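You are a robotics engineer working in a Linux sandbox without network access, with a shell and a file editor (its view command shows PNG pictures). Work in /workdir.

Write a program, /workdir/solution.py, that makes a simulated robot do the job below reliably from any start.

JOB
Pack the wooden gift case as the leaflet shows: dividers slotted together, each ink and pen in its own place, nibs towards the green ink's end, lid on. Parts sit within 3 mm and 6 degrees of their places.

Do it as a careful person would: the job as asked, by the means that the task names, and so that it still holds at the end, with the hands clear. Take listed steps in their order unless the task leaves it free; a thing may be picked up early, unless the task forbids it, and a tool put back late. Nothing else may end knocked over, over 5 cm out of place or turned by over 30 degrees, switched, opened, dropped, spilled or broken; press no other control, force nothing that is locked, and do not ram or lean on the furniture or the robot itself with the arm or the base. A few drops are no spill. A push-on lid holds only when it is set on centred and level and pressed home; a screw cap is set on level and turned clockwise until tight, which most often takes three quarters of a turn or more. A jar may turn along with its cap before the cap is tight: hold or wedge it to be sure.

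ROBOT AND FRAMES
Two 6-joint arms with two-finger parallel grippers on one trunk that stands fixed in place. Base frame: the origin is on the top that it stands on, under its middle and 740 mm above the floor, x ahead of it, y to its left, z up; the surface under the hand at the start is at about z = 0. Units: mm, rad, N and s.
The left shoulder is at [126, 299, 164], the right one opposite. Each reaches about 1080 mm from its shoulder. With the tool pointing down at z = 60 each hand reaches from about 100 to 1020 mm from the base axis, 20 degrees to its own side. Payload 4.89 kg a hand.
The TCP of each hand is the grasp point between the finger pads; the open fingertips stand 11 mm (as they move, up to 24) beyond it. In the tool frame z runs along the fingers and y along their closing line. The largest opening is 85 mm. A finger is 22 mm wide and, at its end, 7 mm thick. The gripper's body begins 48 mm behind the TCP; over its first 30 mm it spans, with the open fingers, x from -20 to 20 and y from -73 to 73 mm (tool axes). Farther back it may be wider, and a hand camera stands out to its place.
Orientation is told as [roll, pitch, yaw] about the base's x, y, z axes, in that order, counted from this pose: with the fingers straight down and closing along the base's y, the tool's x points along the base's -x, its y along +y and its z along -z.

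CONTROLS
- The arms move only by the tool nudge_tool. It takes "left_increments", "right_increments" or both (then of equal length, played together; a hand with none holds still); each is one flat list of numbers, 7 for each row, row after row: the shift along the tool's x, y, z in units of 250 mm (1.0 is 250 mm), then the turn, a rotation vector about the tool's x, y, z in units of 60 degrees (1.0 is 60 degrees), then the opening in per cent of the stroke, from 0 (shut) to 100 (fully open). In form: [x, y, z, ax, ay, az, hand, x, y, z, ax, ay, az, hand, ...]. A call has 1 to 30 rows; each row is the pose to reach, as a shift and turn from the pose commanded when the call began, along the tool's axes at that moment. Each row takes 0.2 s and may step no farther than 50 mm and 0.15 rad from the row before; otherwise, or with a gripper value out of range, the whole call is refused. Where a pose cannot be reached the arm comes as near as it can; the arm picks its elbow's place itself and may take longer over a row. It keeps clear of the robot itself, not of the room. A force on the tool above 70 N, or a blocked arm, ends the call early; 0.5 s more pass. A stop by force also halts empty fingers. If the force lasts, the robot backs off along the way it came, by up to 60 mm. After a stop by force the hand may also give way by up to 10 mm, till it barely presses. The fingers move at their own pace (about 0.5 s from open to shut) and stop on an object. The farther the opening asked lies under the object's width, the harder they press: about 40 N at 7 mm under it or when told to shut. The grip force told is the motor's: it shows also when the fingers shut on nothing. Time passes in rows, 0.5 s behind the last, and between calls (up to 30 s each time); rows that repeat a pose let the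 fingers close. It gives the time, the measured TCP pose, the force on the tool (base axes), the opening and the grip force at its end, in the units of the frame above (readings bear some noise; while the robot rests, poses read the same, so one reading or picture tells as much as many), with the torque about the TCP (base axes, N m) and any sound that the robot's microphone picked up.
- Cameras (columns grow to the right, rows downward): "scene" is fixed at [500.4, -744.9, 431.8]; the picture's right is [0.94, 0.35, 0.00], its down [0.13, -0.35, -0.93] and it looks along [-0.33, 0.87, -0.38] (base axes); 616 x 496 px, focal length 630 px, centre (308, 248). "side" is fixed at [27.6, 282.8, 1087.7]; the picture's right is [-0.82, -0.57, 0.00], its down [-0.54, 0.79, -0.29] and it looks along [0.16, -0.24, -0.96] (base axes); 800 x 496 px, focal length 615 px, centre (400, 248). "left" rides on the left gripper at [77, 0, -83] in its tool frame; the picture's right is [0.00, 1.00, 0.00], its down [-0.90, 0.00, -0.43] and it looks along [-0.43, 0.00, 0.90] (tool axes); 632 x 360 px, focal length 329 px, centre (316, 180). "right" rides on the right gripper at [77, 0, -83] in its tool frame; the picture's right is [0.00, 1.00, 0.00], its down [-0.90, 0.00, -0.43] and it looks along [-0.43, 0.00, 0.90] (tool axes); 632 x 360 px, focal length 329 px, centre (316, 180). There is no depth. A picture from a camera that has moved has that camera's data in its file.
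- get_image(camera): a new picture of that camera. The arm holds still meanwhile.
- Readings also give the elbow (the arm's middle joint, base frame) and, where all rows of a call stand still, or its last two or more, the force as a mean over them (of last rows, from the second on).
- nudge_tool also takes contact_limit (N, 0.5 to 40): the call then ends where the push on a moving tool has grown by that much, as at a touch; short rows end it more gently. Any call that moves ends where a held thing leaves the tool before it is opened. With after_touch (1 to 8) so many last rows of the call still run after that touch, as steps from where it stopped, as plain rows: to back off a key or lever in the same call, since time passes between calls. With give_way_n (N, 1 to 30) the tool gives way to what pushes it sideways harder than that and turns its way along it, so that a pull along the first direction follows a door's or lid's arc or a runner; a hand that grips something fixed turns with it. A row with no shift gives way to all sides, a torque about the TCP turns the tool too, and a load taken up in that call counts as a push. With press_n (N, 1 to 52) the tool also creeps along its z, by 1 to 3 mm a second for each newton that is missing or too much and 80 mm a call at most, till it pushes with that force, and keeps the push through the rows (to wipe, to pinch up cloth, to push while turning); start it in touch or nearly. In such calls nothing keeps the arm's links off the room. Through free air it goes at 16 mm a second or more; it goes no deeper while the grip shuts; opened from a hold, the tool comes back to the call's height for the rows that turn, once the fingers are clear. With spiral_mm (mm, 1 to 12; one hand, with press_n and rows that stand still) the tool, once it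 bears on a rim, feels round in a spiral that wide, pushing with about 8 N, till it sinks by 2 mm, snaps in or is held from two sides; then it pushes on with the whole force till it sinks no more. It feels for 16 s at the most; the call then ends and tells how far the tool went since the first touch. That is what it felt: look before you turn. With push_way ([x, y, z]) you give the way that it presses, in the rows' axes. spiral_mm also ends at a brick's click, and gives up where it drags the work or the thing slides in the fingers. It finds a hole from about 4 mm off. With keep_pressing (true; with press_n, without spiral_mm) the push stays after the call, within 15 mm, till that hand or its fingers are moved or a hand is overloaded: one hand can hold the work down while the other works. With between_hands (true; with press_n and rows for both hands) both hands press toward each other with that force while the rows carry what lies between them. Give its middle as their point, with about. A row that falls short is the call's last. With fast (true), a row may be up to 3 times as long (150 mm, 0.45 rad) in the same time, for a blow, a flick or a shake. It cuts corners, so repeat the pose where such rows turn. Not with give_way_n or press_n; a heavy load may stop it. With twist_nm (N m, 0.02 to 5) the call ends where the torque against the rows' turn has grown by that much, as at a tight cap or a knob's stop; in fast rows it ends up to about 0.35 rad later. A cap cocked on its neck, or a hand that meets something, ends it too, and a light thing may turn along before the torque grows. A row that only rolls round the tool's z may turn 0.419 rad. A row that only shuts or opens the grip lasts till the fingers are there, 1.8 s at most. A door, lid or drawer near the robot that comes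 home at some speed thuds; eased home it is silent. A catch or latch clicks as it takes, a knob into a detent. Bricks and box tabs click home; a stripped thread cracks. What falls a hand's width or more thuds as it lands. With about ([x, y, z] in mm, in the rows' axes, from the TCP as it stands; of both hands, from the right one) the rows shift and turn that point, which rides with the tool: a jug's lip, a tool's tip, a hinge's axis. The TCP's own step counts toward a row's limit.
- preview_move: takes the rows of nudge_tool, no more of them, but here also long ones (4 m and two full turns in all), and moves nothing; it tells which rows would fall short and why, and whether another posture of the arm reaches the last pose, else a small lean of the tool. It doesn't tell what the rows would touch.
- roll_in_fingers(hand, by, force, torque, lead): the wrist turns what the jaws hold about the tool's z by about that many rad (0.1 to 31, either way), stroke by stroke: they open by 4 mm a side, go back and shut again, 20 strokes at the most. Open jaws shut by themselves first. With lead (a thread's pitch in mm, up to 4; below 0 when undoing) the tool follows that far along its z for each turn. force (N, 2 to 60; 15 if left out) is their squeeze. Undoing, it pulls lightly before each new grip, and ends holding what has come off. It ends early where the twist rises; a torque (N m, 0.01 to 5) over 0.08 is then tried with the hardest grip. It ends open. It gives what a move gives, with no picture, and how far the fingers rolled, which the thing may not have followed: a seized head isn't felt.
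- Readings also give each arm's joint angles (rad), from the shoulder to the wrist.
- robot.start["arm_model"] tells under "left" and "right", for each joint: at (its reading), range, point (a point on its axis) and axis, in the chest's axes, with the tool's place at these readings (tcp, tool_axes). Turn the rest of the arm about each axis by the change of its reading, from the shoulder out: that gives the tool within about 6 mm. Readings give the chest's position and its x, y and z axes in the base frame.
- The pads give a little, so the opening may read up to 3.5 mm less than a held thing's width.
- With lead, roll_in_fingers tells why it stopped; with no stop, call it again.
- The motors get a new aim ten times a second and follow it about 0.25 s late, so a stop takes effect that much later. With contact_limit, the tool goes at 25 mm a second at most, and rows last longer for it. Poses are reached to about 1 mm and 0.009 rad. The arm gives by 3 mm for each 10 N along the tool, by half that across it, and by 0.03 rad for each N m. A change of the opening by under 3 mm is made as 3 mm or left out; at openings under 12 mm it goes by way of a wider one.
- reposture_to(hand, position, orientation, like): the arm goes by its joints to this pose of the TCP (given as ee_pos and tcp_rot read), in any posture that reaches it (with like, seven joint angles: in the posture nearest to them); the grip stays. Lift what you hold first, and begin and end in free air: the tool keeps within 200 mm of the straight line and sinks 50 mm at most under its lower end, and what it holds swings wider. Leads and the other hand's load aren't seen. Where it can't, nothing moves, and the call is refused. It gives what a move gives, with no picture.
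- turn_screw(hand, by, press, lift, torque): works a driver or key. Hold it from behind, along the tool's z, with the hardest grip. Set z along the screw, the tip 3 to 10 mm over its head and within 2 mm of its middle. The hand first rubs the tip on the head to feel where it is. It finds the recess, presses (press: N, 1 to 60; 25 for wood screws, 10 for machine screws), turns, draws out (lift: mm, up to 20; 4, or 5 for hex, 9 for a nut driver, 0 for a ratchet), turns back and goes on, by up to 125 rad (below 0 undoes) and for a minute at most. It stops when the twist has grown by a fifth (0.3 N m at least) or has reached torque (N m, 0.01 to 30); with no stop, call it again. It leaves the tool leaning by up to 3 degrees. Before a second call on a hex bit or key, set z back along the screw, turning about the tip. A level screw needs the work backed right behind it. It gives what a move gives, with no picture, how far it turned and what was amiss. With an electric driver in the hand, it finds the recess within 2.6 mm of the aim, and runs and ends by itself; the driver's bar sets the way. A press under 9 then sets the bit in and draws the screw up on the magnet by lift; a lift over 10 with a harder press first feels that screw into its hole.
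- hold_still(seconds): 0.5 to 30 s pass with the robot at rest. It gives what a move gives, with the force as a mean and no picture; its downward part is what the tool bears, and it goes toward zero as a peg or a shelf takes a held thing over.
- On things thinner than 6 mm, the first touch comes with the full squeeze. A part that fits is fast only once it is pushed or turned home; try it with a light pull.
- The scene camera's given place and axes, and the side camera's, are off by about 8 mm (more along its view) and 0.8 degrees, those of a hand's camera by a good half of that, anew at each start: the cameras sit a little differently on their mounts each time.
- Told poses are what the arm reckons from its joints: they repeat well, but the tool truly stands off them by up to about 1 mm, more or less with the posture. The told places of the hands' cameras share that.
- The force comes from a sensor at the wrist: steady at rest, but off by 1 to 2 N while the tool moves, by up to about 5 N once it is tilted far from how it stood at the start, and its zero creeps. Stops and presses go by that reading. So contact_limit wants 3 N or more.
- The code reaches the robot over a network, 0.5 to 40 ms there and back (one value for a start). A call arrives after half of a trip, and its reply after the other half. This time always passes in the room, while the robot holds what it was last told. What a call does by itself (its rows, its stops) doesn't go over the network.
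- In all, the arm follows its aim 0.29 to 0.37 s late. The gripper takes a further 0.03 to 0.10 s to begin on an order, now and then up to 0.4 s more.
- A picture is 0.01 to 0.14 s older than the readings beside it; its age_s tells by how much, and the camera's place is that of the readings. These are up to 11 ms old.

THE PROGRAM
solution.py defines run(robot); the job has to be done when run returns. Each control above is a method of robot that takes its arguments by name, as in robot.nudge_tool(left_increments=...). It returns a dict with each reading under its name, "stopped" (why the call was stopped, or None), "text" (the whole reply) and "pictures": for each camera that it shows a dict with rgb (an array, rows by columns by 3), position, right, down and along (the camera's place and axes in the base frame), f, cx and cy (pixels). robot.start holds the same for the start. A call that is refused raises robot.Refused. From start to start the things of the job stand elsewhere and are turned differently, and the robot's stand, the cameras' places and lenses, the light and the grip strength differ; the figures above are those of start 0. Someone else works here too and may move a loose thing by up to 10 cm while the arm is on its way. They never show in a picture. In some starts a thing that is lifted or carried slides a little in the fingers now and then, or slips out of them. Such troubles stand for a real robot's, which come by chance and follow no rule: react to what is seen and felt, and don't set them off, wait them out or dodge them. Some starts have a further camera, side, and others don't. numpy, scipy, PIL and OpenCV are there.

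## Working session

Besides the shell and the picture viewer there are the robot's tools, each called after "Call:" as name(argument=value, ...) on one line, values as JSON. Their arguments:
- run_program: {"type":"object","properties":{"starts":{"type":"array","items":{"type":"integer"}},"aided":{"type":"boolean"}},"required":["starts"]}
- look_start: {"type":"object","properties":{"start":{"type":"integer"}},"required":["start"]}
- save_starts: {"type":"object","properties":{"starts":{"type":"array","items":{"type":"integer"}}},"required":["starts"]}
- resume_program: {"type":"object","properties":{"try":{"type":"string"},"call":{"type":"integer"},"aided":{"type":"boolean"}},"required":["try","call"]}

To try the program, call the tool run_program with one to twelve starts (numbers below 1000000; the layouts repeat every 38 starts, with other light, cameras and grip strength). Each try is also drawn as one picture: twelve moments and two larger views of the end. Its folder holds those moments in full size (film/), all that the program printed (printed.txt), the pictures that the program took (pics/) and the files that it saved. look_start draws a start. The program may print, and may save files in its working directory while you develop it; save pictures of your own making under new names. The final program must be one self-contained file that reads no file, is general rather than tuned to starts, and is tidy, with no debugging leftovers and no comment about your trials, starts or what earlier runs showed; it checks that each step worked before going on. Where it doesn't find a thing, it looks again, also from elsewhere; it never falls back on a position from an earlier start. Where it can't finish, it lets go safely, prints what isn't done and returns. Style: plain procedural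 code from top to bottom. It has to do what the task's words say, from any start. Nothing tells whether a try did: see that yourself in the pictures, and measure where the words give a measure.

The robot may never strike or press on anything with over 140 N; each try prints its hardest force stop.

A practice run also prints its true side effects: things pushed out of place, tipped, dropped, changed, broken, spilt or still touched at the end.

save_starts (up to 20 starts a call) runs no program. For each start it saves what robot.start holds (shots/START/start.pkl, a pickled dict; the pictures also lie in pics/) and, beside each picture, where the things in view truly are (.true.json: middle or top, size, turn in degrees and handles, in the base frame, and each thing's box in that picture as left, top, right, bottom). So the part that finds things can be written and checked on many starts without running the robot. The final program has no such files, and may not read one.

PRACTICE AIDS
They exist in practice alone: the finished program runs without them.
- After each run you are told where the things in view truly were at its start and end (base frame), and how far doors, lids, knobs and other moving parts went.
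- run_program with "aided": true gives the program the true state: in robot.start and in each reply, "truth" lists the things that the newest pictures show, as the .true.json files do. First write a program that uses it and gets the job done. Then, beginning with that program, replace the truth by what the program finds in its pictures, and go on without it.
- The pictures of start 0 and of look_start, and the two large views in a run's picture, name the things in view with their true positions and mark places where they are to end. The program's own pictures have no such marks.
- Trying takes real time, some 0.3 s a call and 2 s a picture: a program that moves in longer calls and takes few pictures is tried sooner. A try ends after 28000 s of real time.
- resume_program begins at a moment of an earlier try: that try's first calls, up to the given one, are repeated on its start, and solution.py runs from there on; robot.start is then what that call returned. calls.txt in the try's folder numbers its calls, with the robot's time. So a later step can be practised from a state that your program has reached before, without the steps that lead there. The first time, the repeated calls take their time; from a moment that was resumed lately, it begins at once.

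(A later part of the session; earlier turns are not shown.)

Call:
run_program(starts=[170,167,175,169], aided=true)

```text
start 170: the program ran to its end; ended at 1023 s after 683 calls; force stops 0; side effects: none; picture: runs/069_start170/film.png
truly, at the start (base frame, mm): wooden gift case middle [187.0, 112.0, 18.0], turned 42.0 degrees; long divider middle [365.0, 350.0, 19.0], turned -90.0 degrees; long divider middle [405.0, 350.0, 19.0], turned -90.0 degrees; notched divider middle [245.0, 350.0, 19.0], turned -90.0 degrees; notched divider middle [285.0, 350.0, 19.0], turned -90.0 degrees; notched divider middle [325.0, 350.0, 19.0], turned -90.0 degrees; small red ink bottle middle [488.0, 76.0, 26.0], turned 92.0 degrees; small orange ink bottle middle [137.0, -322.0, 26.0], turned -105.0 degrees; small yellow ink bottle middle [189.0, -198.0, 26.0], turned 2.0 degrees; small green ink bottle middle [361.0, -346.0, 26.0], turned 76.0 degrees; small teal ink bottle middle [224.0, -51.0, 26.0], turned -102.0 degrees; small blue ink bottle middle [110.0, -143.0, 26.0], turned 178.0 degrees; small purple ink bottle middle [358.0, -39.0, 26.0], turned 64.0 degrees; small pink ink bottle middle [256.0, -292.0, 26.0], turned 64.0 degrees; blue gift pen middle [468.0, 390.0, 23.0], turned -90.0 degrees; red gift pen middle [512.0, 390.0, 23.0], turned -90.0 degrees
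truly, at the end (base frame, mm): wooden gift case middle [185.0, 106.0, 18.0], turned 42.0 degrees; long divider middle [206.0, 83.0, 20.0], turned -139.0 degrees; long divider middle [164.0, 130.0, 20.0], turned 42.0 degrees; notched divider middle [152.0, 77.0, 20.0], turned -48.0 degrees; notched divider middle [218.0, 135.0, 20.0], turned -48.0 degrees; notched divider middle [185.0, 106.0, 20.0], turned 132.0 degrees; small red ink bottle middle [98.0, 103.0, 31.0], turned 32.0 degrees; small orange ink bottle middle [132.0, 132.0, 31.0], turned 15.0 degrees; small yellow ink bottle middle [166.0, 162.0, 31.0], turned 22.0 degrees; small green ink bottle middle [198.0, 190.0, 31.0], turned 159.0 degrees; small teal ink bottle middle [172.0, 24.0, 31.0], turned -80.0 degrees; small blue ink bottle middle [204.0, 52.0, 31.0], turned 180.0 degrees; small purple ink bottle middle [236.0, 80.0, 31.0], turned 86.0 degrees; small pink ink bottle middle [272.0, 110.0, 31.0], turned 105.0 degrees; blue gift pen middle [176.0, 114.0, 30.0], turned 40.0 degrees; red gift pen middle [192.0, 96.0, 30.0], turned 39.0 degrees

start 167: the program ran to its end; ended at 1091 s after 693 calls; force stops 0; side effects: none; picture: runs/069_start167/film.png
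truly, at the start (base frame, mm): wooden gift case middle [199.0, 75.0, 18.0], turned -57.0 degrees; long divider middle [365.0, 300.0, 19.0], turned -90.0 degrees; long divider middle [405.0, 300.0, 19.0], turned -90.0 degrees; notched divider middle [245.0, 300.0, 19.0], turned -90.0 degrees; notched divider middle [285.0, 300.0, 19.0], turned -90.0 degrees; notched divider middle [325.0, 300.0, 19.0], turned -90.0 degrees; small red ink bottle middle [357.0, -262.0, 26.0], turned 53.0 degrees; small orange ink bottle middle [498.0, -400.0, 26.0], turned 113.0 degrees; small yellow ink bottle middle [487.0, -27.0, 26.0], turned 174.0 degrees; small green ink bottle middle [428.0, 31.0, 26.0], turned -83.0 degrees; small teal ink bottle middle [275.0, -127.0, 26.0], turned -39.0 degrees; small blue ink bottle middle [143.0, -260.0, 26.0], turned 158.0 degrees; small purple ink bottle middle [223.0, -297.0, 26.0], turned 25.0 degrees; small pink ink bottle middle [493.0, 47.0, 26.0], turned 73.0 degrees; blue gift pen middle [469.0, 359.0, 23.0], turned -88.0 degrees; red gift pen middle [512.0, 340.0, 23.0], turned -90.0 degrees
truly, at the end (base frame, mm): wooden gift case middle [201.0, 77.0, 18.0], turned -56.0 degrees; long divider middle [227.0, 95.0, 20.0], turned 124.0 degrees; long divider middle [174.0, 59.0, 20.0], turned 124.0 degrees; notched divider middle [225.0, 40.0, 20.0], turned 34.0 degrees; notched divider middle [177.0, 113.0, 20.0], turned 34.0 degrees; notched divider middle [200.0, 77.0, 20.0], turned -146.0 degrees; small red ink bottle middle [193.0, -8.0, 31.0], turned 99.0 degrees; small orange ink bottle middle [168.0, 28.0, 31.0], turned -164.0 degrees; small yellow ink bottle middle [143.0, 64.0, 31.0], turned -123.0 degrees; small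 green ink bottle middle [118.0, 101.0, 31.0], turned -39.0 degrees; small teal ink bottle middle [283.0, 53.0, 31.0], turned -35.0 degrees; small blue ink bottle middle [258.0, 89.0, 31.0], turned 2.0 degrees; small purple ink bottle middle [234.0, 125.0, 31.0], turned -131.0 degrees; small pink ink bottle middle [208.0, 162.0, 31.0], turned 97.0 degrees; blue gift pen middle [192.0, 69.0, 30.0], turned 126.0 degrees; red gift pen middle [211.0, 82.0, 30.0], turned 119.0 degrees
long divider 1: it slipped out of the fingers
notched divider 1: it slipped out of the fingers
notched divider 2: it slipped out of the fingers

start 175: the program ran to its end; ended at 852 s after 636 calls; force stops 0; side effects: none; picture: runs/069_start175/film.png
truly, at the start (base frame, mm): wooden gift case middle [379.0, -82.0, 18.0], turned -98.0 degrees; long divider middle [365.0, 200.0, 19.0], turned -90.0 degrees; long divider middle [405.0, 200.0, 19.0], turned -90.0 degrees; notched divider middle [245.0, 200.0, 19.0], turned -90.0 degrees; notched divider middle [285.0, 200.0, 19.0], turned -90.0 degrees; notched divider middle [325.0, 200.0, 19.0], turned -90.0 degrees; small red ink bottle middle [275.0, -433.0, 26.0], turned 130.0 degrees; small orange ink bottle middle [169.0, -304.0, 26.0], turned -172.0 degrees; small yellow ink bottle middle [225.0, 15.0, 26.0], turned -136.0 degrees; small green ink bottle middle [201.0, -228.0, 26.0], turned -55.0 degrees; small teal ink bottle middle [245.0, -526.0, 26.0], turned 2.0 degrees; small blue ink bottle middle [281.0, -301.0, 26.0], turned -48.0 degrees; small purple ink bottle middle [145.0, -41.0, 26.0], turned -124.0 degrees; small pink ink bottle middle [167.0, -136.0, 26.0], turned -12.0 degrees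; blue gift pen middle [470.0, 237.0, 23.0], turned -91.0 degrees; red gift pen middle [512.0, 240.0, 23.0], turned -90.0 degrees
truly, at the end (base frame, mm): wooden gift case middle [369.0, -75.0, 18.0], turned -97.0 degrees; long divider middle [401.0, -78.0, 20.0], turned -97.0 degrees; long divider middle [338.0, -71.0, 20.0], turned -97.0 degrees; notched divider middle [363.0, -119.0, 20.0], turned -7.0 degrees; notched divider middle [375.0, -31.0, 20.0], turned -7.0 degrees; notched divider middle [369.0, -75.0, 20.0], turned -7.0 degrees; small orange ink bottle middle [313.0, -90.0, 31.0], turned 151.0 degrees; small yellow ink bottle middle [319.0, -46.0, 31.0], turned -151.0 degrees; small green ink bottle middle [324.0, -2.0, 31.0], turned 9.0 degrees; small blue ink bottle middle [421.0, -103.0, 31.0], turned -26.0 degrees; small purple ink bottle middle [425.0, -59.0, 31.0], turned 120.0 degrees; small pink ink bottle middle [431.0, -16.0, 31.0], turned -11.0 degrees; blue gift pen middle [356.0, -74.0, 30.0], turned 79.0 degrees; red gift pen middle [381.0, -77.0, 30.0], turned 80.0 degrees; window lid middle [369.0, -74.0, 56.0], turned 83.0 degrees

start 169: the program ran to its end; ended at 849 s after 590 calls; force stops 0; side effects: none; picture: runs/069_start169/film.png
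truly, at the start (base frame, mm): wooden gift case middle [396.0, 45.0, 18.0], turned -140.0 degrees; long divider middle [365.0, 300.0, 19.0], turned -90.0 degrees; long divider middle [405.0, 300.0, 19.0], turned -90.0 degrees; notched divider middle [245.0, 300.0, 19.0], turned -90.0 degrees; notched divider middle [285.0, 300.0, 19.0], turned -90.0 degrees; notched divider middle [325.0, 300.0, 19.0], turned -90.0 degrees; small red ink bottle middle [282.0, -268.0, 26.0], turned -35.0 degrees; small orange ink bottle middle [82.0, -58.0, 26.0], turned 153.0 degrees; small yellow ink bottle middle [281.0, -450.0, 26.0], turned -47.0 degrees; small green ink bottle middle [369.0, -401.0, 26.0], turned 4.0 degrees; small teal ink bottle middle [46.0, -265.0, 26.0], turned 69.0 degrees; small blue ink bottle middle [183.0, -265.0, 26.0], turned -140.0 degrees; small purple ink bottle middle [207.0, -133.0, 26.0], turned -56.0 degrees; small pink ink bottle middle [396.0, -117.0, 26.0], turned 170.0 degrees; blue gift pen middle [467.0, 366.0, 23.0], turned 88.0 degrees; red gift pen middle [512.0, 362.0, 23.0], turned 63.0 degrees
truly, at the end (base frame, mm): wooden gift case middle [394.0, 43.0, 18.0], turned -140.0 degrees; long divider middle [414.0, 18.0, 20.0], turned -141.0 degrees; long divider middle [373.0, 68.0, 20.0], turned -140.0 degrees; notched divider middle [360.0, 15.0, 20.0], turned 130.0 degrees; notched divider middle [427.0, 71.0, 20.0], turned -50.0 degrees; notched divider middle [394.0, 43.0, 20.0], turned 129.0 degrees; small red ink bottle middle [309.0, 44.0, 31.0], turned 4.0 degrees; small orange ink bottle middle [343.0, 70.0, 31.0], turned 72.0 degrees; small yellow ink bottle middle [377.0, 100.0, 31.0], turned -8.0 degrees; small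 green ink bottle middle [411.0, 126.0, 31.0], turned 63.0 degrees; small teal ink bottle middle [378.0, -41.0, 31.0], turned -11.0 degrees; small blue ink bottle middle [411.0, -14.0, 31.0], turned 24.0 degrees; small purple ink bottle middle [445.0, 17.0, 31.0], turned -58.0 degrees; small pink ink bottle middle [479.0, 42.0, 31.0], turned -172.0 degrees; blue gift pen middle [385.0, 51.0, 30.0], turned 39.0 degrees; red gift pen middle [400.0, 33.0, 30.0], turned 34.0 degrees
```

```bash
cd /workdir && for s in 170 167 175 169; do echo == $s; sed -n '/END red pen/,$p' runs/069_start$s/log.txt | grep "\] cap\|END\|TROUBLE\|REACH" | sed 's/^\[[0-9]* [0-9]*s\] //' | tr '\n' ' ' | sed 's/END \([a-z]* [a-z]*\) True/<\1>\n/g' | cut -c1-260; echo; done
```

```text
== 170
<red pen>
 cap [-1.55  1.41] ('true', [-1.4, 1.1], 1.8) cap [-1.    1.33] ('true', [-1.3, 1.2], 1.8) cap [-1.12  0.93] ('true', [-1.2, -0.2], 1.2) <red ink>
 cap [0.67 2.78] ('true', [0.7, 2.0], 2.1) cap [1.03 1.5 ] ('true', [0.7, 2.0], 2.1) cap [-0.7   0.46] ('true', [-0.7, 0.5], 0.8) <orange ink>
 cap [-2.47  2.59] ('true', [-2.2, 1.8], 2.9) cap [-2.33  1.8 ] ('true', [-2.1, 1.8], 2.8) cap [0.55 0.12] ('true', [-0.4, 0.4], 0.6) <yellow ink>
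 cap [-2.82 -2.69] ('true', [-2.2, -2.4], 3.3) cap [-1.75 -2.01] ('true', [-2.4, -2.2], 3.2) cap [-0.59 -0.08] ('true', [-1.1, -0.7], 1.3) <green ink>
 cap [1.46 0.48] ('true', [1.0, 0.7], 1.3) cap [1.26 0.45] ('true', [1.1, 0.7], 1.3) <teal ink>
 cap [0.4  1.81] ('true', [0.2, 1.1], 1.1) cap [0.32 2.01] ('true', [0.2, 1.1], 1.1) cap [-0.01 -0.01] ('true', [0.3, -0.4], 0.5) <blue ink>
 cap [-3.31 -0.8 ] ('true', [-2.6, -0.9], 2.7) cap [-2.4  -0.55] ('true', [-2.4, -0.8], 2.5) cap [-0.87  0.26] ('true', [-1.1, 0.7], 1.3) <purple ink>
 cap [ 1.35 -0.99] ('true', [1.7, -0.8], 1.9) cap [ 1.37 -0.64] ('true', [1.8, -0.7], 1.9) <pink ink>
 END lid True 

== 167
<red pen>
 cap [-0.85  2.83] ('true', [-0.5, 1.1], 1.2) cap [-1.12  1.26] ('true', [-0.9, 0.7], 1.1) cap [-0.3   0.31] ('true', [-0.0, 0.1], 0.1) <red ink>
 cap [0.48 2.43] ('true', [0.3, 1.6], 1.6) cap [0.74 2.  ] ('true', [0.4, 1.6], 1.6) cap [-0.11  0.38] ('true', [-0.7, -0.1], 0.7) <orange ink>
 cap [-0.84  2.19] ('true', [-0.4, 1.4], 1.4) cap [-0.72  1.27] ('true', [-0.3, 1.3], 1.3) <yellow ink>
 cap [1.36 1.56] ('true', [1.9, 1.5], 2.4) cap [1.52 1.14] ('true', [1.8, 1.5], 2.4) cap [0.09 0.83] ('true', [0.4, 1.3], 1.3) <green ink>
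 cap [ 2.37 -1.94] ('true', [2.6, -2.1], 3.4) cap [ 2.06 -1.52] ('true', [2.6, -2.1], 3.3) cap [-0.06 -0.88] ('true', [-0.5, -1.2], 1.3) <teal ink>
 cap [-2.28 -1.41] ('true', [-2.5, -1.9], 3.1) cap [-2.03 -1.12] ('true', [-2.5, -1.9], 3.1) cap [-0.34  0.15] ('true', [-0.5, -0.8], 0.9) <blue ink>
 cap [1.64 0.74] ('true', [1.3, 0.9], 1.6) cap [1.65 0.65] ('true', [1.2, 0.9], 1.5) cap [-0.49 -0.22] ('true', [-0.7, -0.2], 0.8) <purple ink>
 cap [-2.58  0.86] ('true', [-2.6, 1.4], 2.9) cap [-1.96  1.15] ('true', [-2.5, 1.5], 2.9) cap [-0.03  0.53] ('true', [-0.2, 1.3], 1.3) <pink ink>
 END lid True 

== 175
<red pen>
 cap [-2.27  0.11] ('true', [-1.8, 0.5], 1.9) cap [-1.85  0.6 ] ('true', [-1.7, 0.7], 1.8) cap [-0.39 -0.08] ('true', [-0.5, -0.2], 0.6) <red ink>
 cap [-2.14 -1.04] ('true', [-2.0, -1.7], 2.6) cap [-2.01 -1.19] ('true', [-2.0, -1.7], 2.6) cap [0.02 0.12] ('true', [-0.2, -0.4], 0.5) <orange ink>
 cap [-2.04  0.47] ('true', [-1.9, 0.1], 1.9) cap [-2.04  0.52] ('true', [-1.8, 0.1], 1.8) cap [ 0.24 -0.04] ('true', [0.2, 0.3], 0.4) <yellow ink>
 cap [ 0.59 -2.49] ('true', [-0.1, -2.2], 2.2) cap [ 0.26 -2.28] ('true', [-0.2, -2.1], 2.1) cap [0.65 0.14] ('true', [0.5, 0.1], 0.5) <green ink>
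 cap [-0.46 -0.12] ('true', [-0.6, -0.0], 0.6) <teal ink>
 cap [-2.41  1.79] ('true', [-2.6, 2.4], 3.5) cap [-2.33  1.98] ('true', [-2.6, 2.4], 3.5) cap [-0.22 -0.59] ('true', [-0.2, -0.3], 0.4) <blue ink>
 cap [0.81 2.79] ('true', [0.8, 2.5], 2.6) cap [0.69 2.08] ('true', [0.7, 2.4], 2.5) cap [0.1  0.26] ('true', [-0.1, 0.3], 0.3) <purple ink>
 cap [-1.82  1.06] ('true', [-1.0, 1.6], 1.9) cap [-1.45  1.23] ('true', [-1.0, 1.7], 2.0) cap [0.14 0.42] ('true', [0.2, 0.8], 0.9) <pink ink>
 END lid True 

== 169
<red pen>
 cap [1.11 0.93] ('true', [1.3, 1.1], 1.7) <red ink>
 cap [1.54 2.32] ('true', [1.1, 0.8], 1.4) cap [1.43 1.37] ('true', [1.3, 0.9], 1.6) cap [ 0.28 -0.61] ('true', [0.7, -1.3], 1.5) <orange ink>
 cap [0.59 0.91] ('true', [0.6, -0.0], 0.6) <yellow ink>
 cap [-1.98 -1.77] ('true', [-1.2, -2.5], 2.8) cap [-1.88 -1.81] ('true', [-1.2, -2.5], 2.8) cap [ 0.24 -0.58] ('true', [0.0, -0.9], 0.9) <green ink>
 cap [2.12 1.13] ('true', [1.3, 1.1], 1.7) cap [2.   0.95] ('true', [1.4, 1.1], 1.7) cap [ 0.19 -0.1 ] ('true', [0.1, -0.4], 0.4) <teal ink>
 cap [-1.05 -0.69] ('true', [-1.4, -0.7], 1.6) <blue ink>
 cap [0.65 1.42] ('true', [0.6, 1.4], 1.5) cap [1.1 1.1] ('true', [0.6, 1.4], 1.6) <purple ink>
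 cap [-2.49  1.39] ('true', [-2.2, 0.9], 2.4) cap [-2.03  1.26] ('true', [-2.0, 1.1], 2.3) cap [-0.61 -1.02] ('true', [-0.4, -1.7], 1.7) <pink ink>
 END lid True 
```

```bash
cd /workdir && python3 tools/final.py && python3 -m py_compile solution.py && grep -n -i "truth\|true_offset\|say(\|open(\|\.last\b\|\.tag\b" solution.py; diff /tmp/solution_068.py solution.py | head -120; cp solution.py /tmp/solution_070.py; rm -rf /tmp/dev_ctx12; cp -r dev /tmp/dev_ctx12
```

```text
unused [] dups []
attrs never read []
2039 lines; 0 over 120; say 0
1186,1187c1186,1187
< def look_for(hand, box, earlier, hide=lambda picture: picture, yaw=None, spot=0.0, slant=0.25, nearest=240):
<     """Measures a box from above a spot on its y axis, from ever higher and from other sides until it shows well."""
---
> def look_for(hand, box, earlier, hide=lambda picture: picture, yaw=None, spot=(0, 0), slant=0.25, nearest=240):
>     """Measures a box from above a spot on it, from ever higher and from other sides until it shows well."""
1190c1190
<         picture = look_at(hand, to_base(earlier, vec(0, spot, box.top)), distance, slant, yaw + turn + ROUND_ABOUT)
---
>         picture = look_at(hand, to_base(earlier, vec(*spot, box.top)), distance, slant, yaw + turn + ROUND_ABOUT)
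1387c1387
<     now.rack, picture = look_for(hand, RACK, now.rack, spot=slot, slant=0.08, nearest=285)
---
>     now.rack, picture = look_for(hand, RACK, now.rack, spot=(0, slot), slant=0.08, nearest=285)
1529c1529,1538
< def stands_in_case(picture, x, y):
---
> def bottle_seats(x, y):
>     return [frame_at(now.case, x, y, CASE_FLOOR + CAP_TOP, spin) for spin in SPINS]
> 
> 
> def cap_grips():
>     return [(10 * abs(lean), grip(0, -6, -14, lean)) for lean in LEANS]
> 
> 
> def cap_offset(picture, x, y):
>     """How far the cap in this compartment stands from its place; endless if none is seen there."""
1532c1541,1561
<     return cap is not None and np.linalg.norm(cap.middle - seat) < 3
---
>     return vec(np.inf, 0, 0) if cap is None else cap.middle - seat
> 
> 
> def centre_bottle(x, y):
>     """Looks at a compartment from above and slides its bottle to the middle. Tells whether one then stands there."""
>     for allowed in (1.6, 2.0, 2.6):
>         now.case, picture = look_for(best_viewer(frame_at(now.case, x, y)[0], 240), CASE, now.case, spot=(x, y))
>         offset = cap_offset(picture, x, y)
>         if not allowed < np.linalg.norm(offset) < 4.5:
>             return np.linalg.norm(offset) <= allowed
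>         seats = bottle_seats(x, y)
>         plan = plan_move(cap_grips(), seats, seats)
>         hand, pose = plan.hand, tool_for(plan.held, seats[plan.source])
>         found = pose[0] + offset, pose[1]
>         hover(hand, found, 34)
>         go(hand, *raised(found, 20))
>         if feel_way(hand, [found], 4, 6) < 2:
>             set_jaws(hand, 0)
>             go(hand, *raised(pose, 0.5), step=1)
>         let_go(hand, 34)
>     return False
1561,1567c1590,1594
<     if again:
<         now.case, picture = look_for(best_viewer(frame_at(now.case)[0], 240), CASE, now.case)
<         if stands_in_case(picture, x, y):
<             now.inks.pop(ink, None)
<             return
<         if now.lost_at is not None:
<             take_off_case(ink)
---
>     if again and centre_bottle(x, y):
>         now.inks.pop(ink, None)
>         return
>     if again and now.lost_at is not None:
>         take_off_case(ink)
1574,1575c1601
<     grips = [(10 * abs(lean), grip(0, -6, -14, lean)) for lean in LEANS]
<     plan = plan_move(grips, sources, [frame_at(now.case, x, y, CASE_FLOOR + CAP_TOP, spin) for spin in SPINS])
---
>     plan = plan_move(cap_grips(), sources, bottle_seats(x, y))
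1586c1612
<         return frame_at(now.case, x, y, CASE_FLOOR + CAP_TOP, SPINS[plan.goal])
---
>         return bottle_seats(x, y)[plan.goal]
1591c1617
<     if not stands_in_case(take_picture(hand), x, y):
---
>     if np.linalg.norm(cap_offset(take_picture(hand), x, y)) > 1.5 and not centre_bottle(x, y):
```

Call:
run_program(starts=[177,178,179,180,181,182,183,184,185,186,187,188])

```text
start 177: the program ran to its end; ended at 802 s after 532 calls; force stops 0; side effects: none; picture: runs/070_start177/film.png
truly, at the start (base frame, mm): wooden gift case middle [365.0, 177.0, 18.0], turned -8.0 degrees; long divider middle [365.0, 400.0, 19.0], turned -90.0 degrees; long divider middle [405.0, 400.0, 19.0], turned -90.0 degrees; notched divider middle [245.0, 400.0, 19.0], turned -90.0 degrees; notched divider middle [285.0, 400.0, 19.0], turned -90.0 degrees; notched divider middle [325.0, 400.0, 19.0], turned -90.0 degrees; small red ink bottle middle [223.0, -367.0, 26.0], turned 136.0 degrees; small orange ink bottle middle [144.0, 62.0, 26.0], turned 136.0 degrees; small yellow ink bottle middle [438.0, 6.0, 26.0], turned 90.0 degrees; small green ink bottle middle [216.0, 199.0, 26.0], turned 179.0 degrees; small teal ink bottle middle [293.0, 36.0, 26.0], turned -120.0 degrees; small blue ink bottle middle [202.0, -12.0, 26.0], turned -91.0 degrees; small purple ink bottle middle [511.0, 27.0, 26.0], turned 149.0 degrees; small pink ink bottle middle [207.0, -235.0, 26.0], turned 126.0 degrees; blue gift pen middle [468.0, 440.0, 23.0], turned -90.0 degrees; red gift pen middle [512.0, 468.0, 23.0], turned 91.0 degrees
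truly, at the end (base frame, mm): wooden gift case middle [357.0, 184.0, 18.0], turned -9.0 degrees; long divider middle [362.0, 215.0, 20.0], turned 171.0 degrees; long divider middle [352.0, 152.0, 20.0], turned 171.0 degrees; notched divider middle [401.0, 177.0, 20.0], turned -98.0 degrees; notched divider middle [313.0, 190.0, 20.0], turned -99.0 degrees; notched divider middle [357.0, 183.0, 20.0], turned 82.0 degrees; small red ink bottle middle [414.0, 121.0, 31.0], turned -32.0 degrees; small orange ink bottle middle [370.0, 127.0, 31.0], turned 108.0 degrees; small yellow ink bottle middle [327.0, 135.0, 31.0], turned 102.0 degrees; small green ink bottle middle [284.0, 141.0, 31.0], turned 171.0 degrees; small teal ink bottle middle [430.0, 227.0, 31.0], turned -108.0 degrees; small blue ink bottle middle [387.0, 234.0, 31.0], turned -100.0 degrees; small purple ink bottle middle [343.0, 241.0, 31.0], turned 60.0 degrees; small pink ink bottle middle [300.0, 247.0, 31.0], turned -43.0 degrees; blue gift pen middle [356.0, 172.0, 30.0], turned 172.0 degrees; red gift pen middle [360.0, 196.0, 30.0], turned 169.0 degrees
The case is packed and closed.

start 178: the program ran to its end; ended at 903 s after 636 calls; force stops 0; side effects: none; picture: runs/070_start178/film.png
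truly, at the start (base frame, mm): wooden gift case middle [231.0, 125.0, 18.0], turned -172.0 degrees; long divider middle [365.0, 350.0, 19.0], turned -90.0 degrees; long divider middle [405.0, 350.0, 19.0], turned -90.0 degrees; notched divider middle [245.0, 350.0, 19.0], turned -90.0 degrees; notched divider middle [285.0, 350.0, 19.0], turned -90.0 degrees; notched divider middle [325.0, 350.0, 19.0], turned -90.0 degrees; small red ink bottle middle [267.0, -90.0, 26.0], turned 33.0 degrees; small orange ink bottle middle [391.0, 4.0, 26.0], turned -78.0 degrees; small yellow ink bottle middle [419.0, 139.0, 26.0], turned 137.0 degrees; small green ink bottle middle [300.0, -229.0, 26.0], turned -82.0 degrees; small teal ink bottle middle [92.0, -248.0, 26.0], turned -7.0 degrees; small blue ink bottle middle [156.0, -174.0, 26.0], turned 99.0 degrees; small purple ink bottle middle [198.0, -258.0, 26.0], turned 143.0 degrees; small pink ink bottle middle [192.0, -99.0, 26.0], turned -170.0 degrees; blue gift pen middle [468.0, 403.0, 23.0], turned -21.0 degrees; red gift pen middle [512.0, 390.0, 23.0], turned -90.0 degrees
truly, at the end (base frame, mm): wooden gift case middle [230.0, 128.0, 18.0], turned -171.0 degrees; long divider middle [235.0, 96.0, 20.0], turned -171.0 degrees; long divider middle [225.0, 159.0, 20.0], turned -171.0 degrees; notched divider middle [186.0, 121.0, 20.0], turned -81.0 degrees; notched divider middle [274.0, 135.0, 20.0], turned 99.0 degrees; notched divider middle [230.0, 128.0, 20.0], turned 99.0 degrees; small red ink bottle middle [157.0, 172.0, 31.0], turned 62.0 degrees; small orange ink bottle middle [200.0, 178.0, 31.0], turned -68.0 degrees; small yellow ink bottle middle [243.0, 185.0, 31.0], turned 126.0 degrees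; small green ink bottle middle [288.0, 191.0, 31.0], turned 46.0 degrees; small teal ink bottle middle [175.0, 64.0, 31.0], turned 23.0 degrees; small blue ink bottle middle [218.0, 71.0, 31.0], turned 108.0 degrees; small purple ink bottle middle [261.0, 78.0, 31.0], turned 74.0 degrees; small pink ink bottle middle [305.0, 85.0, 31.0], turned -140.0 degrees; blue gift pen middle [227.0, 140.0, 30.0], turned 8.0 degrees; red gift pen middle [231.0, 116.0, 30.0], turned 4.0 degrees
blue pen: the fingers met something on their way down
blue pen: the fingers met something on their way down
purple ink: it slipped out of the fingers
The case is packed and closed.

start 179: the program ran to its end; ended at 715 s after 514 calls; force stops 0; side effects: none; picture: runs/070_start179/film.png
truly, at the start (base frame, mm): wooden gift case middle [322.0, -84.0, 18.0], turned -170.0 degrees; long divider middle [365.0, 200.0, 19.0], turned -90.0 degrees; long divider middle [405.0, 200.0, 19.0], turned -90.0 degrees; notched divider middle [245.0, 200.0, 19.0], turned -90.0 degrees; notched divider middle [285.0, 200.0, 19.0], turned -90.0 degrees; notched divider middle [325.0, 200.0, 19.0], turned -90.0 degrees; small red ink bottle middle [216.0, -413.0, 26.0], turned 97.0 degrees; small orange ink bottle middle [427.0, -219.0, 26.0], turned -81.0 degrees; small yellow ink bottle middle [470.0, -47.0, 26.0], turned -114.0 degrees; small green ink bottle middle [426.0, -297.0, 26.0], turned -158.0 degrees; small teal ink bottle middle [307.0, -257.0, 26.0], turned 84.0 degrees; small blue ink bottle middle [181.0, -531.0, 26.0], turned 163.0 degrees; small purple ink bottle middle [158.0, -106.0, 26.0], turned 51.0 degrees; small pink ink bottle middle [313.0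, -322.0, 26.0], turned 37.0 degrees; blue gift pen middle [468.0, 240.0, 23.0], turned -90.0 degrees; red gift pen middle [512.0, 240.0, 23.0], turned -90.0 degrees
truly, at the end (base frame, mm): wooden gift case middle [315.0, -79.0, 18.0], turned -171.0 degrees; long divider middle [320.0, -110.0, 20.0], turned 9.0 degrees; long divider middle [310.0, -47.0, 20.0], turned 9.0 degrees; notched divider middle [271.0, -85.0, 20.0], turned -81.0 degrees; notched divider middle [359.0, -71.0, 20.0], turned -81.0 degrees; notched divider middle [314.0, -78.0, 20.0], turned -81.0 degrees; small red ink bottle middle [241.0, -36.0, 31.0], turned 106.0 degrees; small orange ink bottle middle [285.0, -28.0, 31.0], turned -47.0 degrees; small yellow ink bottle middle [328.0, -21.0, 31.0], turned -84.0 degrees; small green ink bottle middle [370.0, -15.0, 31.0], turned -129.0 degrees; small teal ink bottle middle [258.0, -142.0, 31.0], turned 113.0 degrees; small blue ink bottle middle [300.0, -136.0, 31.0], turned 57.0 degrees; small purple ink bottle middle [345.0, -128.0, 31.0], turned 40.0 degrees; small pink ink bottle middle [388.0, -122.0, 31.0], turned 66.0 degrees; blue gift pen middle [312.0, -66.0, 30.0], turned 9.0 degrees; red gift pen middle [316.0, -90.0, 30.0], turned 10.0 degrees
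orange ink: it is not where it was seen before
The case is packed and closed.

start 180: the program ran to its end; ended at 782 s after 546 calls; force stops 0; side effects: none; picture: runs/070_start180/film.png
truly, at the start (base frame, mm): wooden gift case middle [264.0, -7.0, 18.0], turned 89.0 degrees; long divider middle [315.0, 250.0, 19.0], turned -90.0 degrees; long divider middle [355.0, 250.0, 19.0], turned -90.0 degrees; notched divider middle [195.0, 250.0, 19.0], turned -90.0 degrees; notched divider middle [235.0, 250.0, 19.0], turned -90.0 degrees; notched divider middle [275.0, 250.0, 19.0], turned -90.0 degrees; small red ink bottle middle [241.0, -193.0, 26.0], turned -40.0 degrees; small orange ink bottle middle [269.0, -296.0, 26.0], turned -62.0 degrees; small yellow ink bottle middle [445.0, -173.0, 26.0], turned -90.0 degrees; small green ink bottle middle [35.0, -106.0, 26.0], turned 16.0 degrees; small teal ink bottle middle [48.0, -261.0, 26.0], turned -39.0 degrees; small blue ink bottle middle [159.0, -279.0, 26.0], turned 87.0 degrees; small purple ink bottle middle [106.0, -127.0, 26.0], turned -132.0 degrees; small pink ink bottle middle [119.0, -24.0, 26.0], turned 133.0 degrees; blue gift pen middle [418.0, 290.0, 23.0], turned -90.0 degrees; red gift pen middle [460.0, 309.0, 23.0], turned -84.0 degrees
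truly, at the end (base frame, mm): wooden gift case middle [261.0, -4.0, 18.0], turned 88.0 degrees; long divider middle [292.0, -5.0, 20.0], turned -92.0 degrees; long divider middle [228.0, -3.0, 20.0], turned -92.0 degrees; notched divider middle [259.0, -48.0, 20.0], turned 178.0 degrees; notched divider middle [262.0, 40.0, 20.0], turned -2.0 degrees; notched divider middle [260.0, -4.0, 20.0], turned -2.0 degrees; small red ink bottle middle [205.0, -68.0, 31.0], turned -12.0 degrees; small orange ink bottle middle [207.0, -24.0, 31.0], turned -34.0 degrees; small yellow ink bottle middle [208.0, 19.0, 31.0], turned -62.0 degrees; small green ink bottle middle [210.0, 64.0, 31.0], turned -16.0 degrees; small teal ink bottle middle [314.0, -72.0, 31.0], turned -131.0 degrees; small blue ink bottle middle [314.0, -29.0, 31.0], turned -125.0 degrees; small purple ink bottle middle [316.0, 16.0, 31.0], turned -144.0 degrees; small pink ink bottle middle [317.0, 60.0, 31.0], turned 20.0 degrees; blue gift pen middle [248.0, -4.0, 30.0], turned 86.0 degrees; red gift pen middle [273.0, -5.0, 30.0], turned 85.0 degrees
The case is packed and closed.

start 181: the program ran to its end; ended at 851 s after 574 calls; force stops 0; side effects: none; picture: runs/070_start181/film.png
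truly, at the start (base frame, mm): wooden gift case middle [331.0, 84.0, 18.0], turned -92.0 degrees; long divider middle [365.0, 300.0, 19.0], turned -90.0 degrees; long divider middle [405.0, 300.0, 19.0], turned -90.0 degrees; notched divider middle [245.0, 300.0, 19.0], turned -90.0 degrees; notched divider middle [285.0, 300.0, 19.0], turned -90.0 degrees; notched divider middle [325.0, 300.0, 19.0], turned -90.0 degrees; small red ink bottle middle [252.0, -163.0, 26.0], turned 6.0 degrees; small orange ink bottle middle [100.0, -159.0, 26.0], turned -112.0 degrees; small yellow ink bottle middle [486.0, -38.0, 26.0], turned -89.0 degrees; small green ink bottle middle [198.0, -227.0, 26.0], turned -150.0 degrees; small teal ink bottle middle [374.0, -121.0, 26.0], turned -46.0 degrees; small blue ink bottle middle [299.0, -359.0, 26.0], turned -57.0 degrees; small purple ink bottle middle [264.0, -431.0, 26.0], turned 175.0 degrees; small pink ink bottle middle [190.0, 132.0, 26.0], turned 168.0 degrees; blue gift pen middle [468.0, 340.0, 23.0], turned -90.0 degrees; red gift pen middle [512.0, 340.0, 23.0], turned -90.0 degrees
truly, at the end (base frame, mm): wooden gift case middle [324.0, 84.0, 18.0], turned -92.0 degrees; long divider middle [355.0, 83.0, 20.0], turned 88.0 degrees; long divider middle [291.0, 86.0, 20.0], turned 88.0 degrees; notched divider middle [322.0, 40.0, 20.0], turned 178.0 degrees; notched divider middle [325.0, 129.0, 20.0], turned -2.0 degrees; notched divider middle [323.0, 84.0, 20.0], turned 178.0 degrees; small red ink bottle middle [267.0, 20.0, 31.0], turned 13.0 degrees; small orange ink bottle middle [268.0, 64.0, 31.0], turned -65.0 degrees; small yellow ink bottle middle [270.0, 108.0, 31.0], turned -83.0 degrees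; small green ink bottle middle [271.0, 152.0, 31.0], turned -22.0 degrees; small teal ink bottle middle [375.0, 17.0, 31.0], turned -39.0 degrees; small blue ink bottle middle [376.0, 60.0, 31.0], turned -30.0 degrees; small purple ink bottle middle [378.0, 104.0, 31.0], turned -158.0 degrees; small pink ink bottle middle [380.0, 149.0, 31.0], turned 156.0 degrees; blue gift pen middle [310.0, 84.0, 30.0], turned 88.0 degrees; red gift pen middle [335.0, 83.0, 30.0], turned 88.0 degrees
The case is packed and closed.

start 182: the program ran to its end; ended at 826 s after 546 calls; force stops 0; side effects: none; picture: runs/070_start182/film.png
truly, at the start (base frame, mm): wooden gift case middle [393.0, 107.0, 18.0], turned 54.0 degrees; long divider middle [365.0, 400.0, 19.0], turned -90.0 degrees; long divider middle [405.0, 400.0, 19.0], turned -90.0 degrees; notched divider middle [245.0, 400.0, 19.0], turned -90.0 degrees; notched divider middle [285.0, 400.0, 19.0], turned -90.0 degrees; notched divider middle [325.0, 400.0, 19.0], turned -90.0 degrees; small red ink bottle middle [91.0, 101.0, 26.0], turned -28.0 degrees; small orange ink bottle middle [66.0, -153.0, 26.0], turned 141.0 degrees; small yellow ink bottle middle [320.0, -201.0, 26.0], turned 4.0 degrees; small green ink bottle middle [182.0, -147.0, 26.0], turned -135.0 degrees; small teal ink bottle middle [123.0, -236.0, 26.0], turned 107.0 degrees; small blue ink bottle middle [181.0, 52.0, 26.0], turned 141.0 degrees; small purple ink bottle middle [239.0, -71.0, 26.0], turned 135.0 degrees; small pink ink bottle middle [193.0, 241.0, 26.0], turned 147.0 degrees; blue gift pen middle [468.0, 440.0, 23.0], turned -90.0 degrees; red gift pen middle [514.0, 452.0, 23.0], turned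 -21.0 degrees
truly, at the end (base frame, mm): wooden gift case middle [391.0, 104.0, 18.0], turned 55.0 degrees; long divider middle [417.0, 85.0, 20.0], turned -125.0 degrees; long divider middle [365.0, 122.0, 20.0], turned -125.0 degrees; notched divider middle [366.0, 68.0, 20.0], turned 145.0 degrees; notched divider middle [417.0, 140.0, 20.0], turned -35.0 degrees; notched divider middle [391.0, 104.0, 20.0], turned 144.0 degrees; small red ink bottle middle [308.0, 80.0, 31.0], turned 27.0 degrees; small orange ink bottle middle [335.0, 116.0, 31.0], turned 136.0 degrees; small yellow ink bottle middle [359.0, 152.0, 31.0], turned 39.0 degrees; small green ink bottle middle [386.0, 188.0, 31.0], turned -121.0 degrees; small teal ink bottle middle [397.0, 17.0, 31.0], turned -119.0 degrees; small blue ink bottle middle [423.0, 54.0, 31.0], turned 114.0 degrees; small purple ink bottle middle [448.0, 90.0, 31.0], turned 129.0 degrees; small pink ink bottle middle [474.0, 126.0, 31.0], turned 1.0 degrees; blue gift pen middle [381.0, 110.0, 30.0], turned 55.0 degrees; red gift pen middle [401.0, 96.0, 30.0], turned 54.0 degrees
The case is packed and closed.

start 183: the program ran to its end; ended at 569 s after 451 calls; force stops 0; side effects: none; picture: runs/070_start183/film.png
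truly, at the start (base frame, mm): wooden gift case middle [305.0, 12.0, 18.0], turned -12.0 degrees; long divider middle [365.0, 250.0, 19.0], turned -90.0 degrees; long divider middle [405.0, 250.0, 19.0], turned -90.0 degrees; notched divider middle [245.0, 250.0, 19.0], turned -90.0 degrees; notched divider middle [285.0, 250.0, 19.0], turned -90.0 degrees; notched divider middle [325.0, 250.0, 19.0], turned -90.0 degrees; small red ink bottle middle [360.0, -128.0, 26.0], turned 78.0 degrees; small orange ink bottle middle [260.0, -210.0, 26.0], turned -33.0 degrees; small yellow ink bottle middle [432.0, -446.0, 26.0], turned 133.0 degrees; small green ink bottle middle [297.0, -303.0, 26.0], turned -77.0 degrees; small teal ink bottle middle [429.0, -147.0, 26.0], turned 142.0 degrees; small blue ink bottle middle [287.0, -136.0, 26.0], turned -166.0 degrees; small purple ink bottle middle [209.0, -364.0, 26.0], turned 48.0 degrees; small pink ink bottle middle [160.0, -243.0, 26.0], turned 36.0 degrees; blue gift pen middle [468.0, 290.0, 23.0], turned -90.0 degrees; red gift pen middle [512.0, 290.0, 23.0], turned -90.0 degrees
truly, at the end (base frame, mm): wooden gift case middle [300.0, 16.0, 18.0], turned -12.0 degrees; long divider middle [307.0, 48.0, 20.0], turned -12.0 degrees; long divider middle [293.0, -15.0, 20.0], turned -12.0 degrees; notched divider middle [343.0, 7.0, 20.0], turned -102.0 degrees; notched divider middle [257.0, 26.0, 20.0], turned -102.0 degrees; notched divider middle [300.0, 17.0, 20.0], turned -102.0 degrees; small red ink bottle middle [360.0, -128.0, 26.0], turned 78.0 degrees; small orange ink bottle middle [260.0, -210.0, 26.0], turned -33.0 degrees; small yellow ink bottle middle [432.0, -446.0, 26.0], turned 133.0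 degrees; small green ink bottle middle [297.0, -303.0, 26.0], turned -77.0 degrees; small teal ink bottle middle [429.0, -147.0, 26.0], turned 142.0 degrees; small blue ink bottle middle [287.0, -136.0, 26.0], turned -166.0 degrees; small purple ink bottle middle [209.0, -364.0, 26.0], turned 48.0 degrees; small pink ink bottle middle [160.0, -243.0, 26.0], turned 36.0 degrees; blue gift pen middle [298.0, 4.0, 30.0], turned 167.0 degrees; red gift pen middle [510.0, 222.0, 19.0], turned 4.0 degrees
red pen: it slipped out of the fingers
red pen: a pen is not seen in its notches
red pen: a pen is not seen in its notches
red pen: a pen is not seen in its notches
red pen: a pen is not seen in its notches
red pen: a pen is not seen in its notches
red pen: a pen is not seen in its notches
red pen: a pen is not seen in its notches
red pen: a pen is not seen in its notches
red pen: a pen is not seen in its notches
Not done: red pen, red ink, orange ink, yellow ink, green ink, teal ink, blue ink, purple ink, pink ink, lid

start 184: the program ran to its end; ended at 897 s after 576 calls; force stops 0; side effects: none; picture: runs/070_start184/film.png
truly, at the start (base frame, mm): wooden gift case middle [321.0, 62.0, 18.0], turned -101.0 degrees; long divider middle [365.0, 300.0, 19.0], turned -90.0 degrees; long divider middle [405.0, 300.0, 19.0], turned -90.0 degrees; notched divider middle [245.0, 300.0, 19.0], turned -90.0 degrees; notched divider middle [285.0, 300.0, 19.0], turned -90.0 degrees; notched divider middle [325.0, 300.0, 19.0], turned -90.0 degrees; small red ink bottle middle [315.0, -332.0, 26.0], turned -78.0 degrees; small orange ink bottle middle [195.0, -389.0, 26.0], turned 175.0 degrees; small yellow ink bottle middle [211.0, -224.0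, 26.0], turned -103.0 degrees; small green ink bottle middle [155.0, 28.0, 26.0], turned -128.0 degrees; small teal ink bottle middle [279.0, -161.0, 26.0], turned -36.0 degrees; small blue ink bottle middle [82.0, -99.0, 26.0], turned 54.0 degrees; small purple ink bottle middle [466.0, 70.0, 26.0], turned 38.0 degrees; small pink ink bottle middle [373.0, -155.0, 26.0], turned -107.0 degrees; blue gift pen middle [468.0, 340.0, 23.0], turned -90.0 degrees; red gift pen middle [512.0, 340.0, 23.0], turned -90.0 degrees
truly, at the end (base frame, mm): wooden gift case middle [324.0, 70.0, 18.0], turned -101.0 degrees; long divider middle [355.0, 64.0, 20.0], turned 79.0 degrees; long divider middle [292.0, 76.0, 20.0], turned 79.0 degrees; notched divider middle [316.0, 26.0, 20.0], turned -11.0 degrees; notched divider middle [332.0, 113.0, 20.0], turned -11.0 degrees; notched divider middle [323.0, 70.0, 20.0], turned 169.0 degrees; small red ink bottle middle [259.0, 15.0, 31.0], turned -18.0 degrees; small orange ink bottle middle [267.0, 58.0, 31.0], turned -165.0 degrees; small yellow ink bottle middle [275.0, 101.0, 31.0], turned -43.0 degrees; small green ink bottle middle [283.0, 145.0, 31.0], turned 152.0 degrees; small teal ink bottle middle [364.0, -6.0, 31.0], turned -17.0 degrees; small blue ink bottle middle [372.0, 38.0, 31.0], turned 13.0 degrees; small purple ink bottle middle [381.0, 81.0, 31.0], turned 37.0 degrees; small pink ink bottle middle [388.0, 124.0, 31.0], turned -87.0 degrees; blue gift pen middle [311.0, 71.0, 30.0], turned 78.0 degrees; red gift pen middle [336.0, 67.0, 30.0], turned 75.0 degrees
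notched divider 1: it slipped out of the fingers
notched divider 3: it slipped out of the fingers
The case is packed and closed.

start 185: the program ran to its end; ended at 819 s after 547 calls; force stops 0; side effects: none; picture: runs/070_start185/film.png
truly, at the start (base frame, mm): wooden gift case middle [197.0, 107.0, 18.0], turned -3.0 degrees; long divider middle [315.0, 350.0, 19.0], turned -90.0 degrees; long divider middle [355.0, 350.0, 19.0], turned -90.0 degrees; notched divider middle [195.0, 350.0, 19.0], turned -90.0 degrees; notched divider middle [235.0, 350.0, 19.0], turned -90.0 degrees; notched divider middle [275.0, 350.0, 19.0], turned -90.0 degrees; small red ink bottle middle [113.0, -201.0, 26.0], turned -84.0 degrees; small orange ink bottle middle [190.0, -131.0, 26.0], turned 78.0 degrees; small yellow ink bottle middle [263.0, -69.0, 26.0], turned 144.0 degrees; small green ink bottle middle [251.0, -262.0, 26.0], turned -60.0 degrees; small teal ink bottle middle [193.0, -384.0, 26.0], turned -35.0 degrees; small blue ink bottle middle [405.0, 0.0, 26.0], turned 120.0 degrees; small purple ink bottle middle [329.0, -25.0, 26.0], turned 180.0 degrees; small pink ink bottle middle [401.0, -77.0, 26.0], turned -130.0 degrees; blue gift pen middle [418.0, 390.0, 23.0], turned -90.0 degrees; red gift pen middle [461.0, 408.0, 23.0], turned -98.0 degrees
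truly, at the end (base frame, mm): wooden gift case middle [196.0, 109.0, 18.0], turned -2.0 degrees; long divider middle [197.0, 141.0, 20.0], turned 178.0 degrees; long divider middle [195.0, 77.0, 20.0], turned 178.0 degrees; notched divider middle [240.0, 107.0, 20.0], turned -92.0 degrees; notched divider middle [152.0, 111.0, 20.0], turned -92.0 degrees; notched divider middle [197.0, 109.0, 20.0], turned -92.0 degrees; small red ink bottle middle [261.0, 52.0, 31.0], turned -46.0 degrees; small orange ink bottle middle [217.0, 55.0, 31.0], turned 96.0 degrees; small yellow ink bottle middle [172.0, 56.0, 31.0], turned 164.0 degrees; small green ink bottle middle [129.0, 58.0, 31.0], turned 118.0 degrees; small teal ink bottle middle [265.0, 160.0, 31.0], turned -57.0 degrees; small blue ink bottle middle [221.0, 161.0, 31.0], turned 137.0 degrees; small purple ink bottle middle [177.0, 164.0, 31.0], turned -163.0 degrees; small pink ink bottle middle [133.0, 165.0, 31.0], turned -73.0 degrees; blue gift pen middle [196.0, 96.0, 30.0], turned 178.0 degrees; red gift pen middle [197.0, 122.0, 30.0], turned 178.0 degrees
yellow ink: it is not where it was seen before
The case is packed and closed.

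start 186: the program ran to its end; ended at 749 s after 521 calls; force stops 0; side effects: none; picture: runs/070_start186/film.png
truly, at the start (base frame, mm): wooden gift case middle [407.0, 63.0, 18.0], turned -97.0 degrees; long divider middle [365.0, 300.0, 19.0], turned -90.0 degrees; long divider middle [405.0, 300.0, 19.0], turned -90.0 degrees; notched divider middle [245.0, 300.0, 19.0], turned -90.0 degrees; notched divider middle [285.0, 300.0, 19.0], turned -90.0 degrees; notched divider middle [325.0, 300.0, 19.0], turned -90.0 degrees; small red ink bottle middle [125.0, -9.0, 26.0], turned -142.0 degrees; small orange ink bottle middle [319.0, -293.0, 26.0], turned -3.0 degrees; small yellow ink bottle middle [203.0, 135.0, 26.0], turned 6.0 degrees; small green ink bottle middle [203.0, -304.0, 26.0], turned -173.0 degrees; small teal ink bottle middle [230.0, -72.0, 26.0], turned 2.0 degrees; small blue ink bottle middle [458.0, -112.0, 26.0], turned -158.0 degrees; small purple ink bottle middle [218.0, 19.0, 26.0], turned 3.0 degrees; small pink ink bottle middle [332.0, -86.0, 26.0], turned -131.0 degrees; blue gift pen middle [468.0, 340.0, 23.0], turned -90.0 degrees; red gift pen middle [511.0, 335.0, 23.0], turned -117.0 degrees
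truly, at the end (base frame, mm): wooden gift case middle [409.0, 70.0, 18.0], turned -97.0 degrees; long divider middle [441.0, 66.0, 20.0], turned 82.0 degrees; long divider middle [377.0, 74.0, 20.0], turned 83.0 degrees; notched divider middle [403.0, 26.0, 20.0], turned 173.0 degrees; notched divider middle [415.0, 114.0, 20.0], turned -7.0 degrees; notched divider middle [409.0, 70.0, 20.0], turned 173.0 degrees; small red ink bottle middle [349.0, 12.0, 31.0], turned 1.0 degrees; small orange ink bottle middle [353.0, 55.0, 31.0], turned 36.0 degrees; small yellow ink bottle middle [359.0, 99.0, 31.0], turned -12.0 degrees; small green ink bottle middle [365.0, 143.0, 31.0], turned 9.0 degrees; small teal ink bottle middle [454.0, -3.0, 31.0], turned 5.0 degrees; small blue ink bottle middle [459.0, 41.0, 31.0], turned -135.0 degrees; small purple ink bottle middle [465.0, 85.0, 31.0], turned -14.0 degrees; small pink ink bottle middle [472.0, 129.0, 31.0], turned -127.0 degrees; blue gift pen middle [397.0, 71.0, 30.0], turned 81.0 degrees; red gift pen middle [421.0, 68.0, 30.0], turned 95.0 degrees
The case is packed and closed.

start 187: the program ran to its end; ended at 770 s after 506 calls; force stops 0; side effects: none; picture: runs/070_start187/film.png
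truly, at the start (base frame, mm): wooden gift case middle [452.0, 99.0, 18.0], turned 176.0 degrees; long divider middle [365.0, 300.0, 19.0], turned -90.0 degrees; long divider middle [405.0, 300.0, 19.0], turned -90.0 degrees; notched divider middle [245.0, 300.0, 19.0], turned -90.0 degrees; notched divider middle [285.0, 300.0, 19.0], turned -90.0 degrees; notched divider middle [325.0, 300.0, 19.0], turned -90.0 degrees; small red ink bottle middle [183.0, 106.0, 26.0], turned -25.0 degrees; small orange ink bottle middle [282.0, -163.0, 26.0], turned 134.0 degrees; small yellow ink bottle middle [482.0, -41.0, 26.0], turned 124.0 degrees; small green ink bottle middle [190.0, 7.0, 26.0], turned -36.0 degrees; small teal ink bottle middle [166.0, -129.0, 26.0], turned -151.0 degrees; small blue ink bottle middle [344.0, -427.0, 26.0], turned -98.0 degrees; small purple ink bottle middle [89.0, -170.0, 26.0], turned 118.0 degrees; small pink ink bottle middle [385.0, -101.0, 26.0], turned -134.0 degrees; blue gift pen middle [468.0, 340.0, 23.0], turned -90.0 degrees; red gift pen middle [512.0, 340.0, 23.0], turned -90.0 degrees
truly, at the end (base frame, mm): wooden gift case middle [450.0, 100.0, 18.0], turned 176.0 degrees; long divider middle [452.0, 132.0, 20.0], turned 176.0 degrees; long divider middle [448.0, 69.0, 20.0], turned 176.0 degrees; notched divider middle [494.0, 98.0, 20.0], turned 86.0 degrees; notched divider middle [407.0, 103.0, 20.0], turned -93.0 degrees; notched divider middle [450.0, 100.0, 20.0], turned 86.0 degrees; small red ink bottle middle [513.0, 42.0, 31.0], turned -9.0 degrees; small orange ink bottle middle [468.0, 44.0, 31.0], turned -150.0 degrees; small yellow ink bottle middle [424.0, 48.0, 31.0], turned 141.0 degrees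; small green ink bottle middle [381.0, 51.0, 31.0], turned 0.0 degrees; small teal ink bottle middle [519.0, 150.0, 31.0], turned -115.0 degrees; small blue ink bottle middle [476.0, 152.0, 31.0], turned -41.0 degrees; small purple ink bottle middle [432.0, 155.0, 31.0], turned 94.0 degrees; small pink ink bottle middle [388.0, 158.0, 31.0], turned -98.0 degrees; blue gift pen middle [451.0, 88.0, 30.0], turned 162.0 degrees; red gift pen middle [453.0, 112.0, 30.0], turned 172.0 degrees
The case is packed and closed.

start 188: the program ran to its end; ended at 751 s after 517 calls; force stops 0; side effects: none; picture: runs/070_start188/film.png
truly, at the start (base frame, mm): wooden gift case middle [417.0, -43.0, 18.0], turned -91.0 degrees; long divider middle [365.0, 200.0, 19.0], turned -90.0 degrees; long divider middle [405.0, 200.0, 19.0], turned -90.0 degrees; notched divider middle [245.0, 200.0, 19.0], turned -90.0 degrees; notched divider middle [285.0, 200.0, 19.0], turned -90.0 degrees; notched divider middle [325.0, 200.0, 19.0], turned -90.0 degrees; small red ink bottle middle [254.0, -183.0, 26.0], turned 157.0 degrees; small orange ink bottle middle [496.0, -211.0, 26.0], turned -125.0 degrees; small yellow ink bottle middle [165.0, -96.0, 26.0], turned -10.0 degrees; small green ink bottle middle [236.0, -106.0, 26.0], turned 47.0 degrees; small teal ink bottle middle [222.0, -457.0, 26.0], turned -25.0 degrees; small blue ink bottle middle [308.0, -534.0, 26.0], turned -172.0 degrees; small purple ink bottle middle [200.0, 33.0, 26.0], turned 106.0 degrees; small pink ink bottle middle [429.0, -298.0, 26.0], turned 17.0 degrees; blue gift pen middle [468.0, 240.0, 23.0], turned -90.0 degrees; red gift pen middle [512.0, 240.0, 23.0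], turned -90.0 degrees
truly, at the end (base frame, mm): wooden gift case middle [404.0, -37.0, 18.0], turned -91.0 degrees; long divider middle [436.0, -38.0, 20.0], turned -92.0 degrees; long divider middle [372.0, -37.0, 20.0], turned -91.0 degrees; notched divider middle [403.0, -82.0, 20.0], turned -1.0 degrees; notched divider middle [405.0, 7.0, 20.0], turned -1.0 degrees; notched divider middle [404.0, -38.0, 20.0], turned -1.0 degrees; small red ink bottle middle [347.0, -102.0, 31.0], turned 166.0 degrees; small orange ink bottle middle [349.0, -58.0, 31.0], turned -96.0 degrees; small yellow ink bottle middle [350.0, -13.0, 31.0], turned -1.0 degrees; small green ink bottle middle [351.0, 30.0, 31.0], turned 56.0 degrees; small teal ink bottle middle [456.0, -104.0, 31.0], turned -162.0 degrees; small blue ink bottle middle [457.0, -60.0, 31.0], turned -88.0 degrees; small purple ink bottle middle [458.0, -17.0, 31.0], turned 75.0 degrees; small pink ink bottle middle [459.0, 28.0, 31.0], turned 45.0 degrees; blue gift pen middle [391.0, -38.0, 30.0], turned 90.0 degrees; red gift pen middle [416.0, -38.0, 30.0], turned 86.0 degrees
The case is packed and closed.
```

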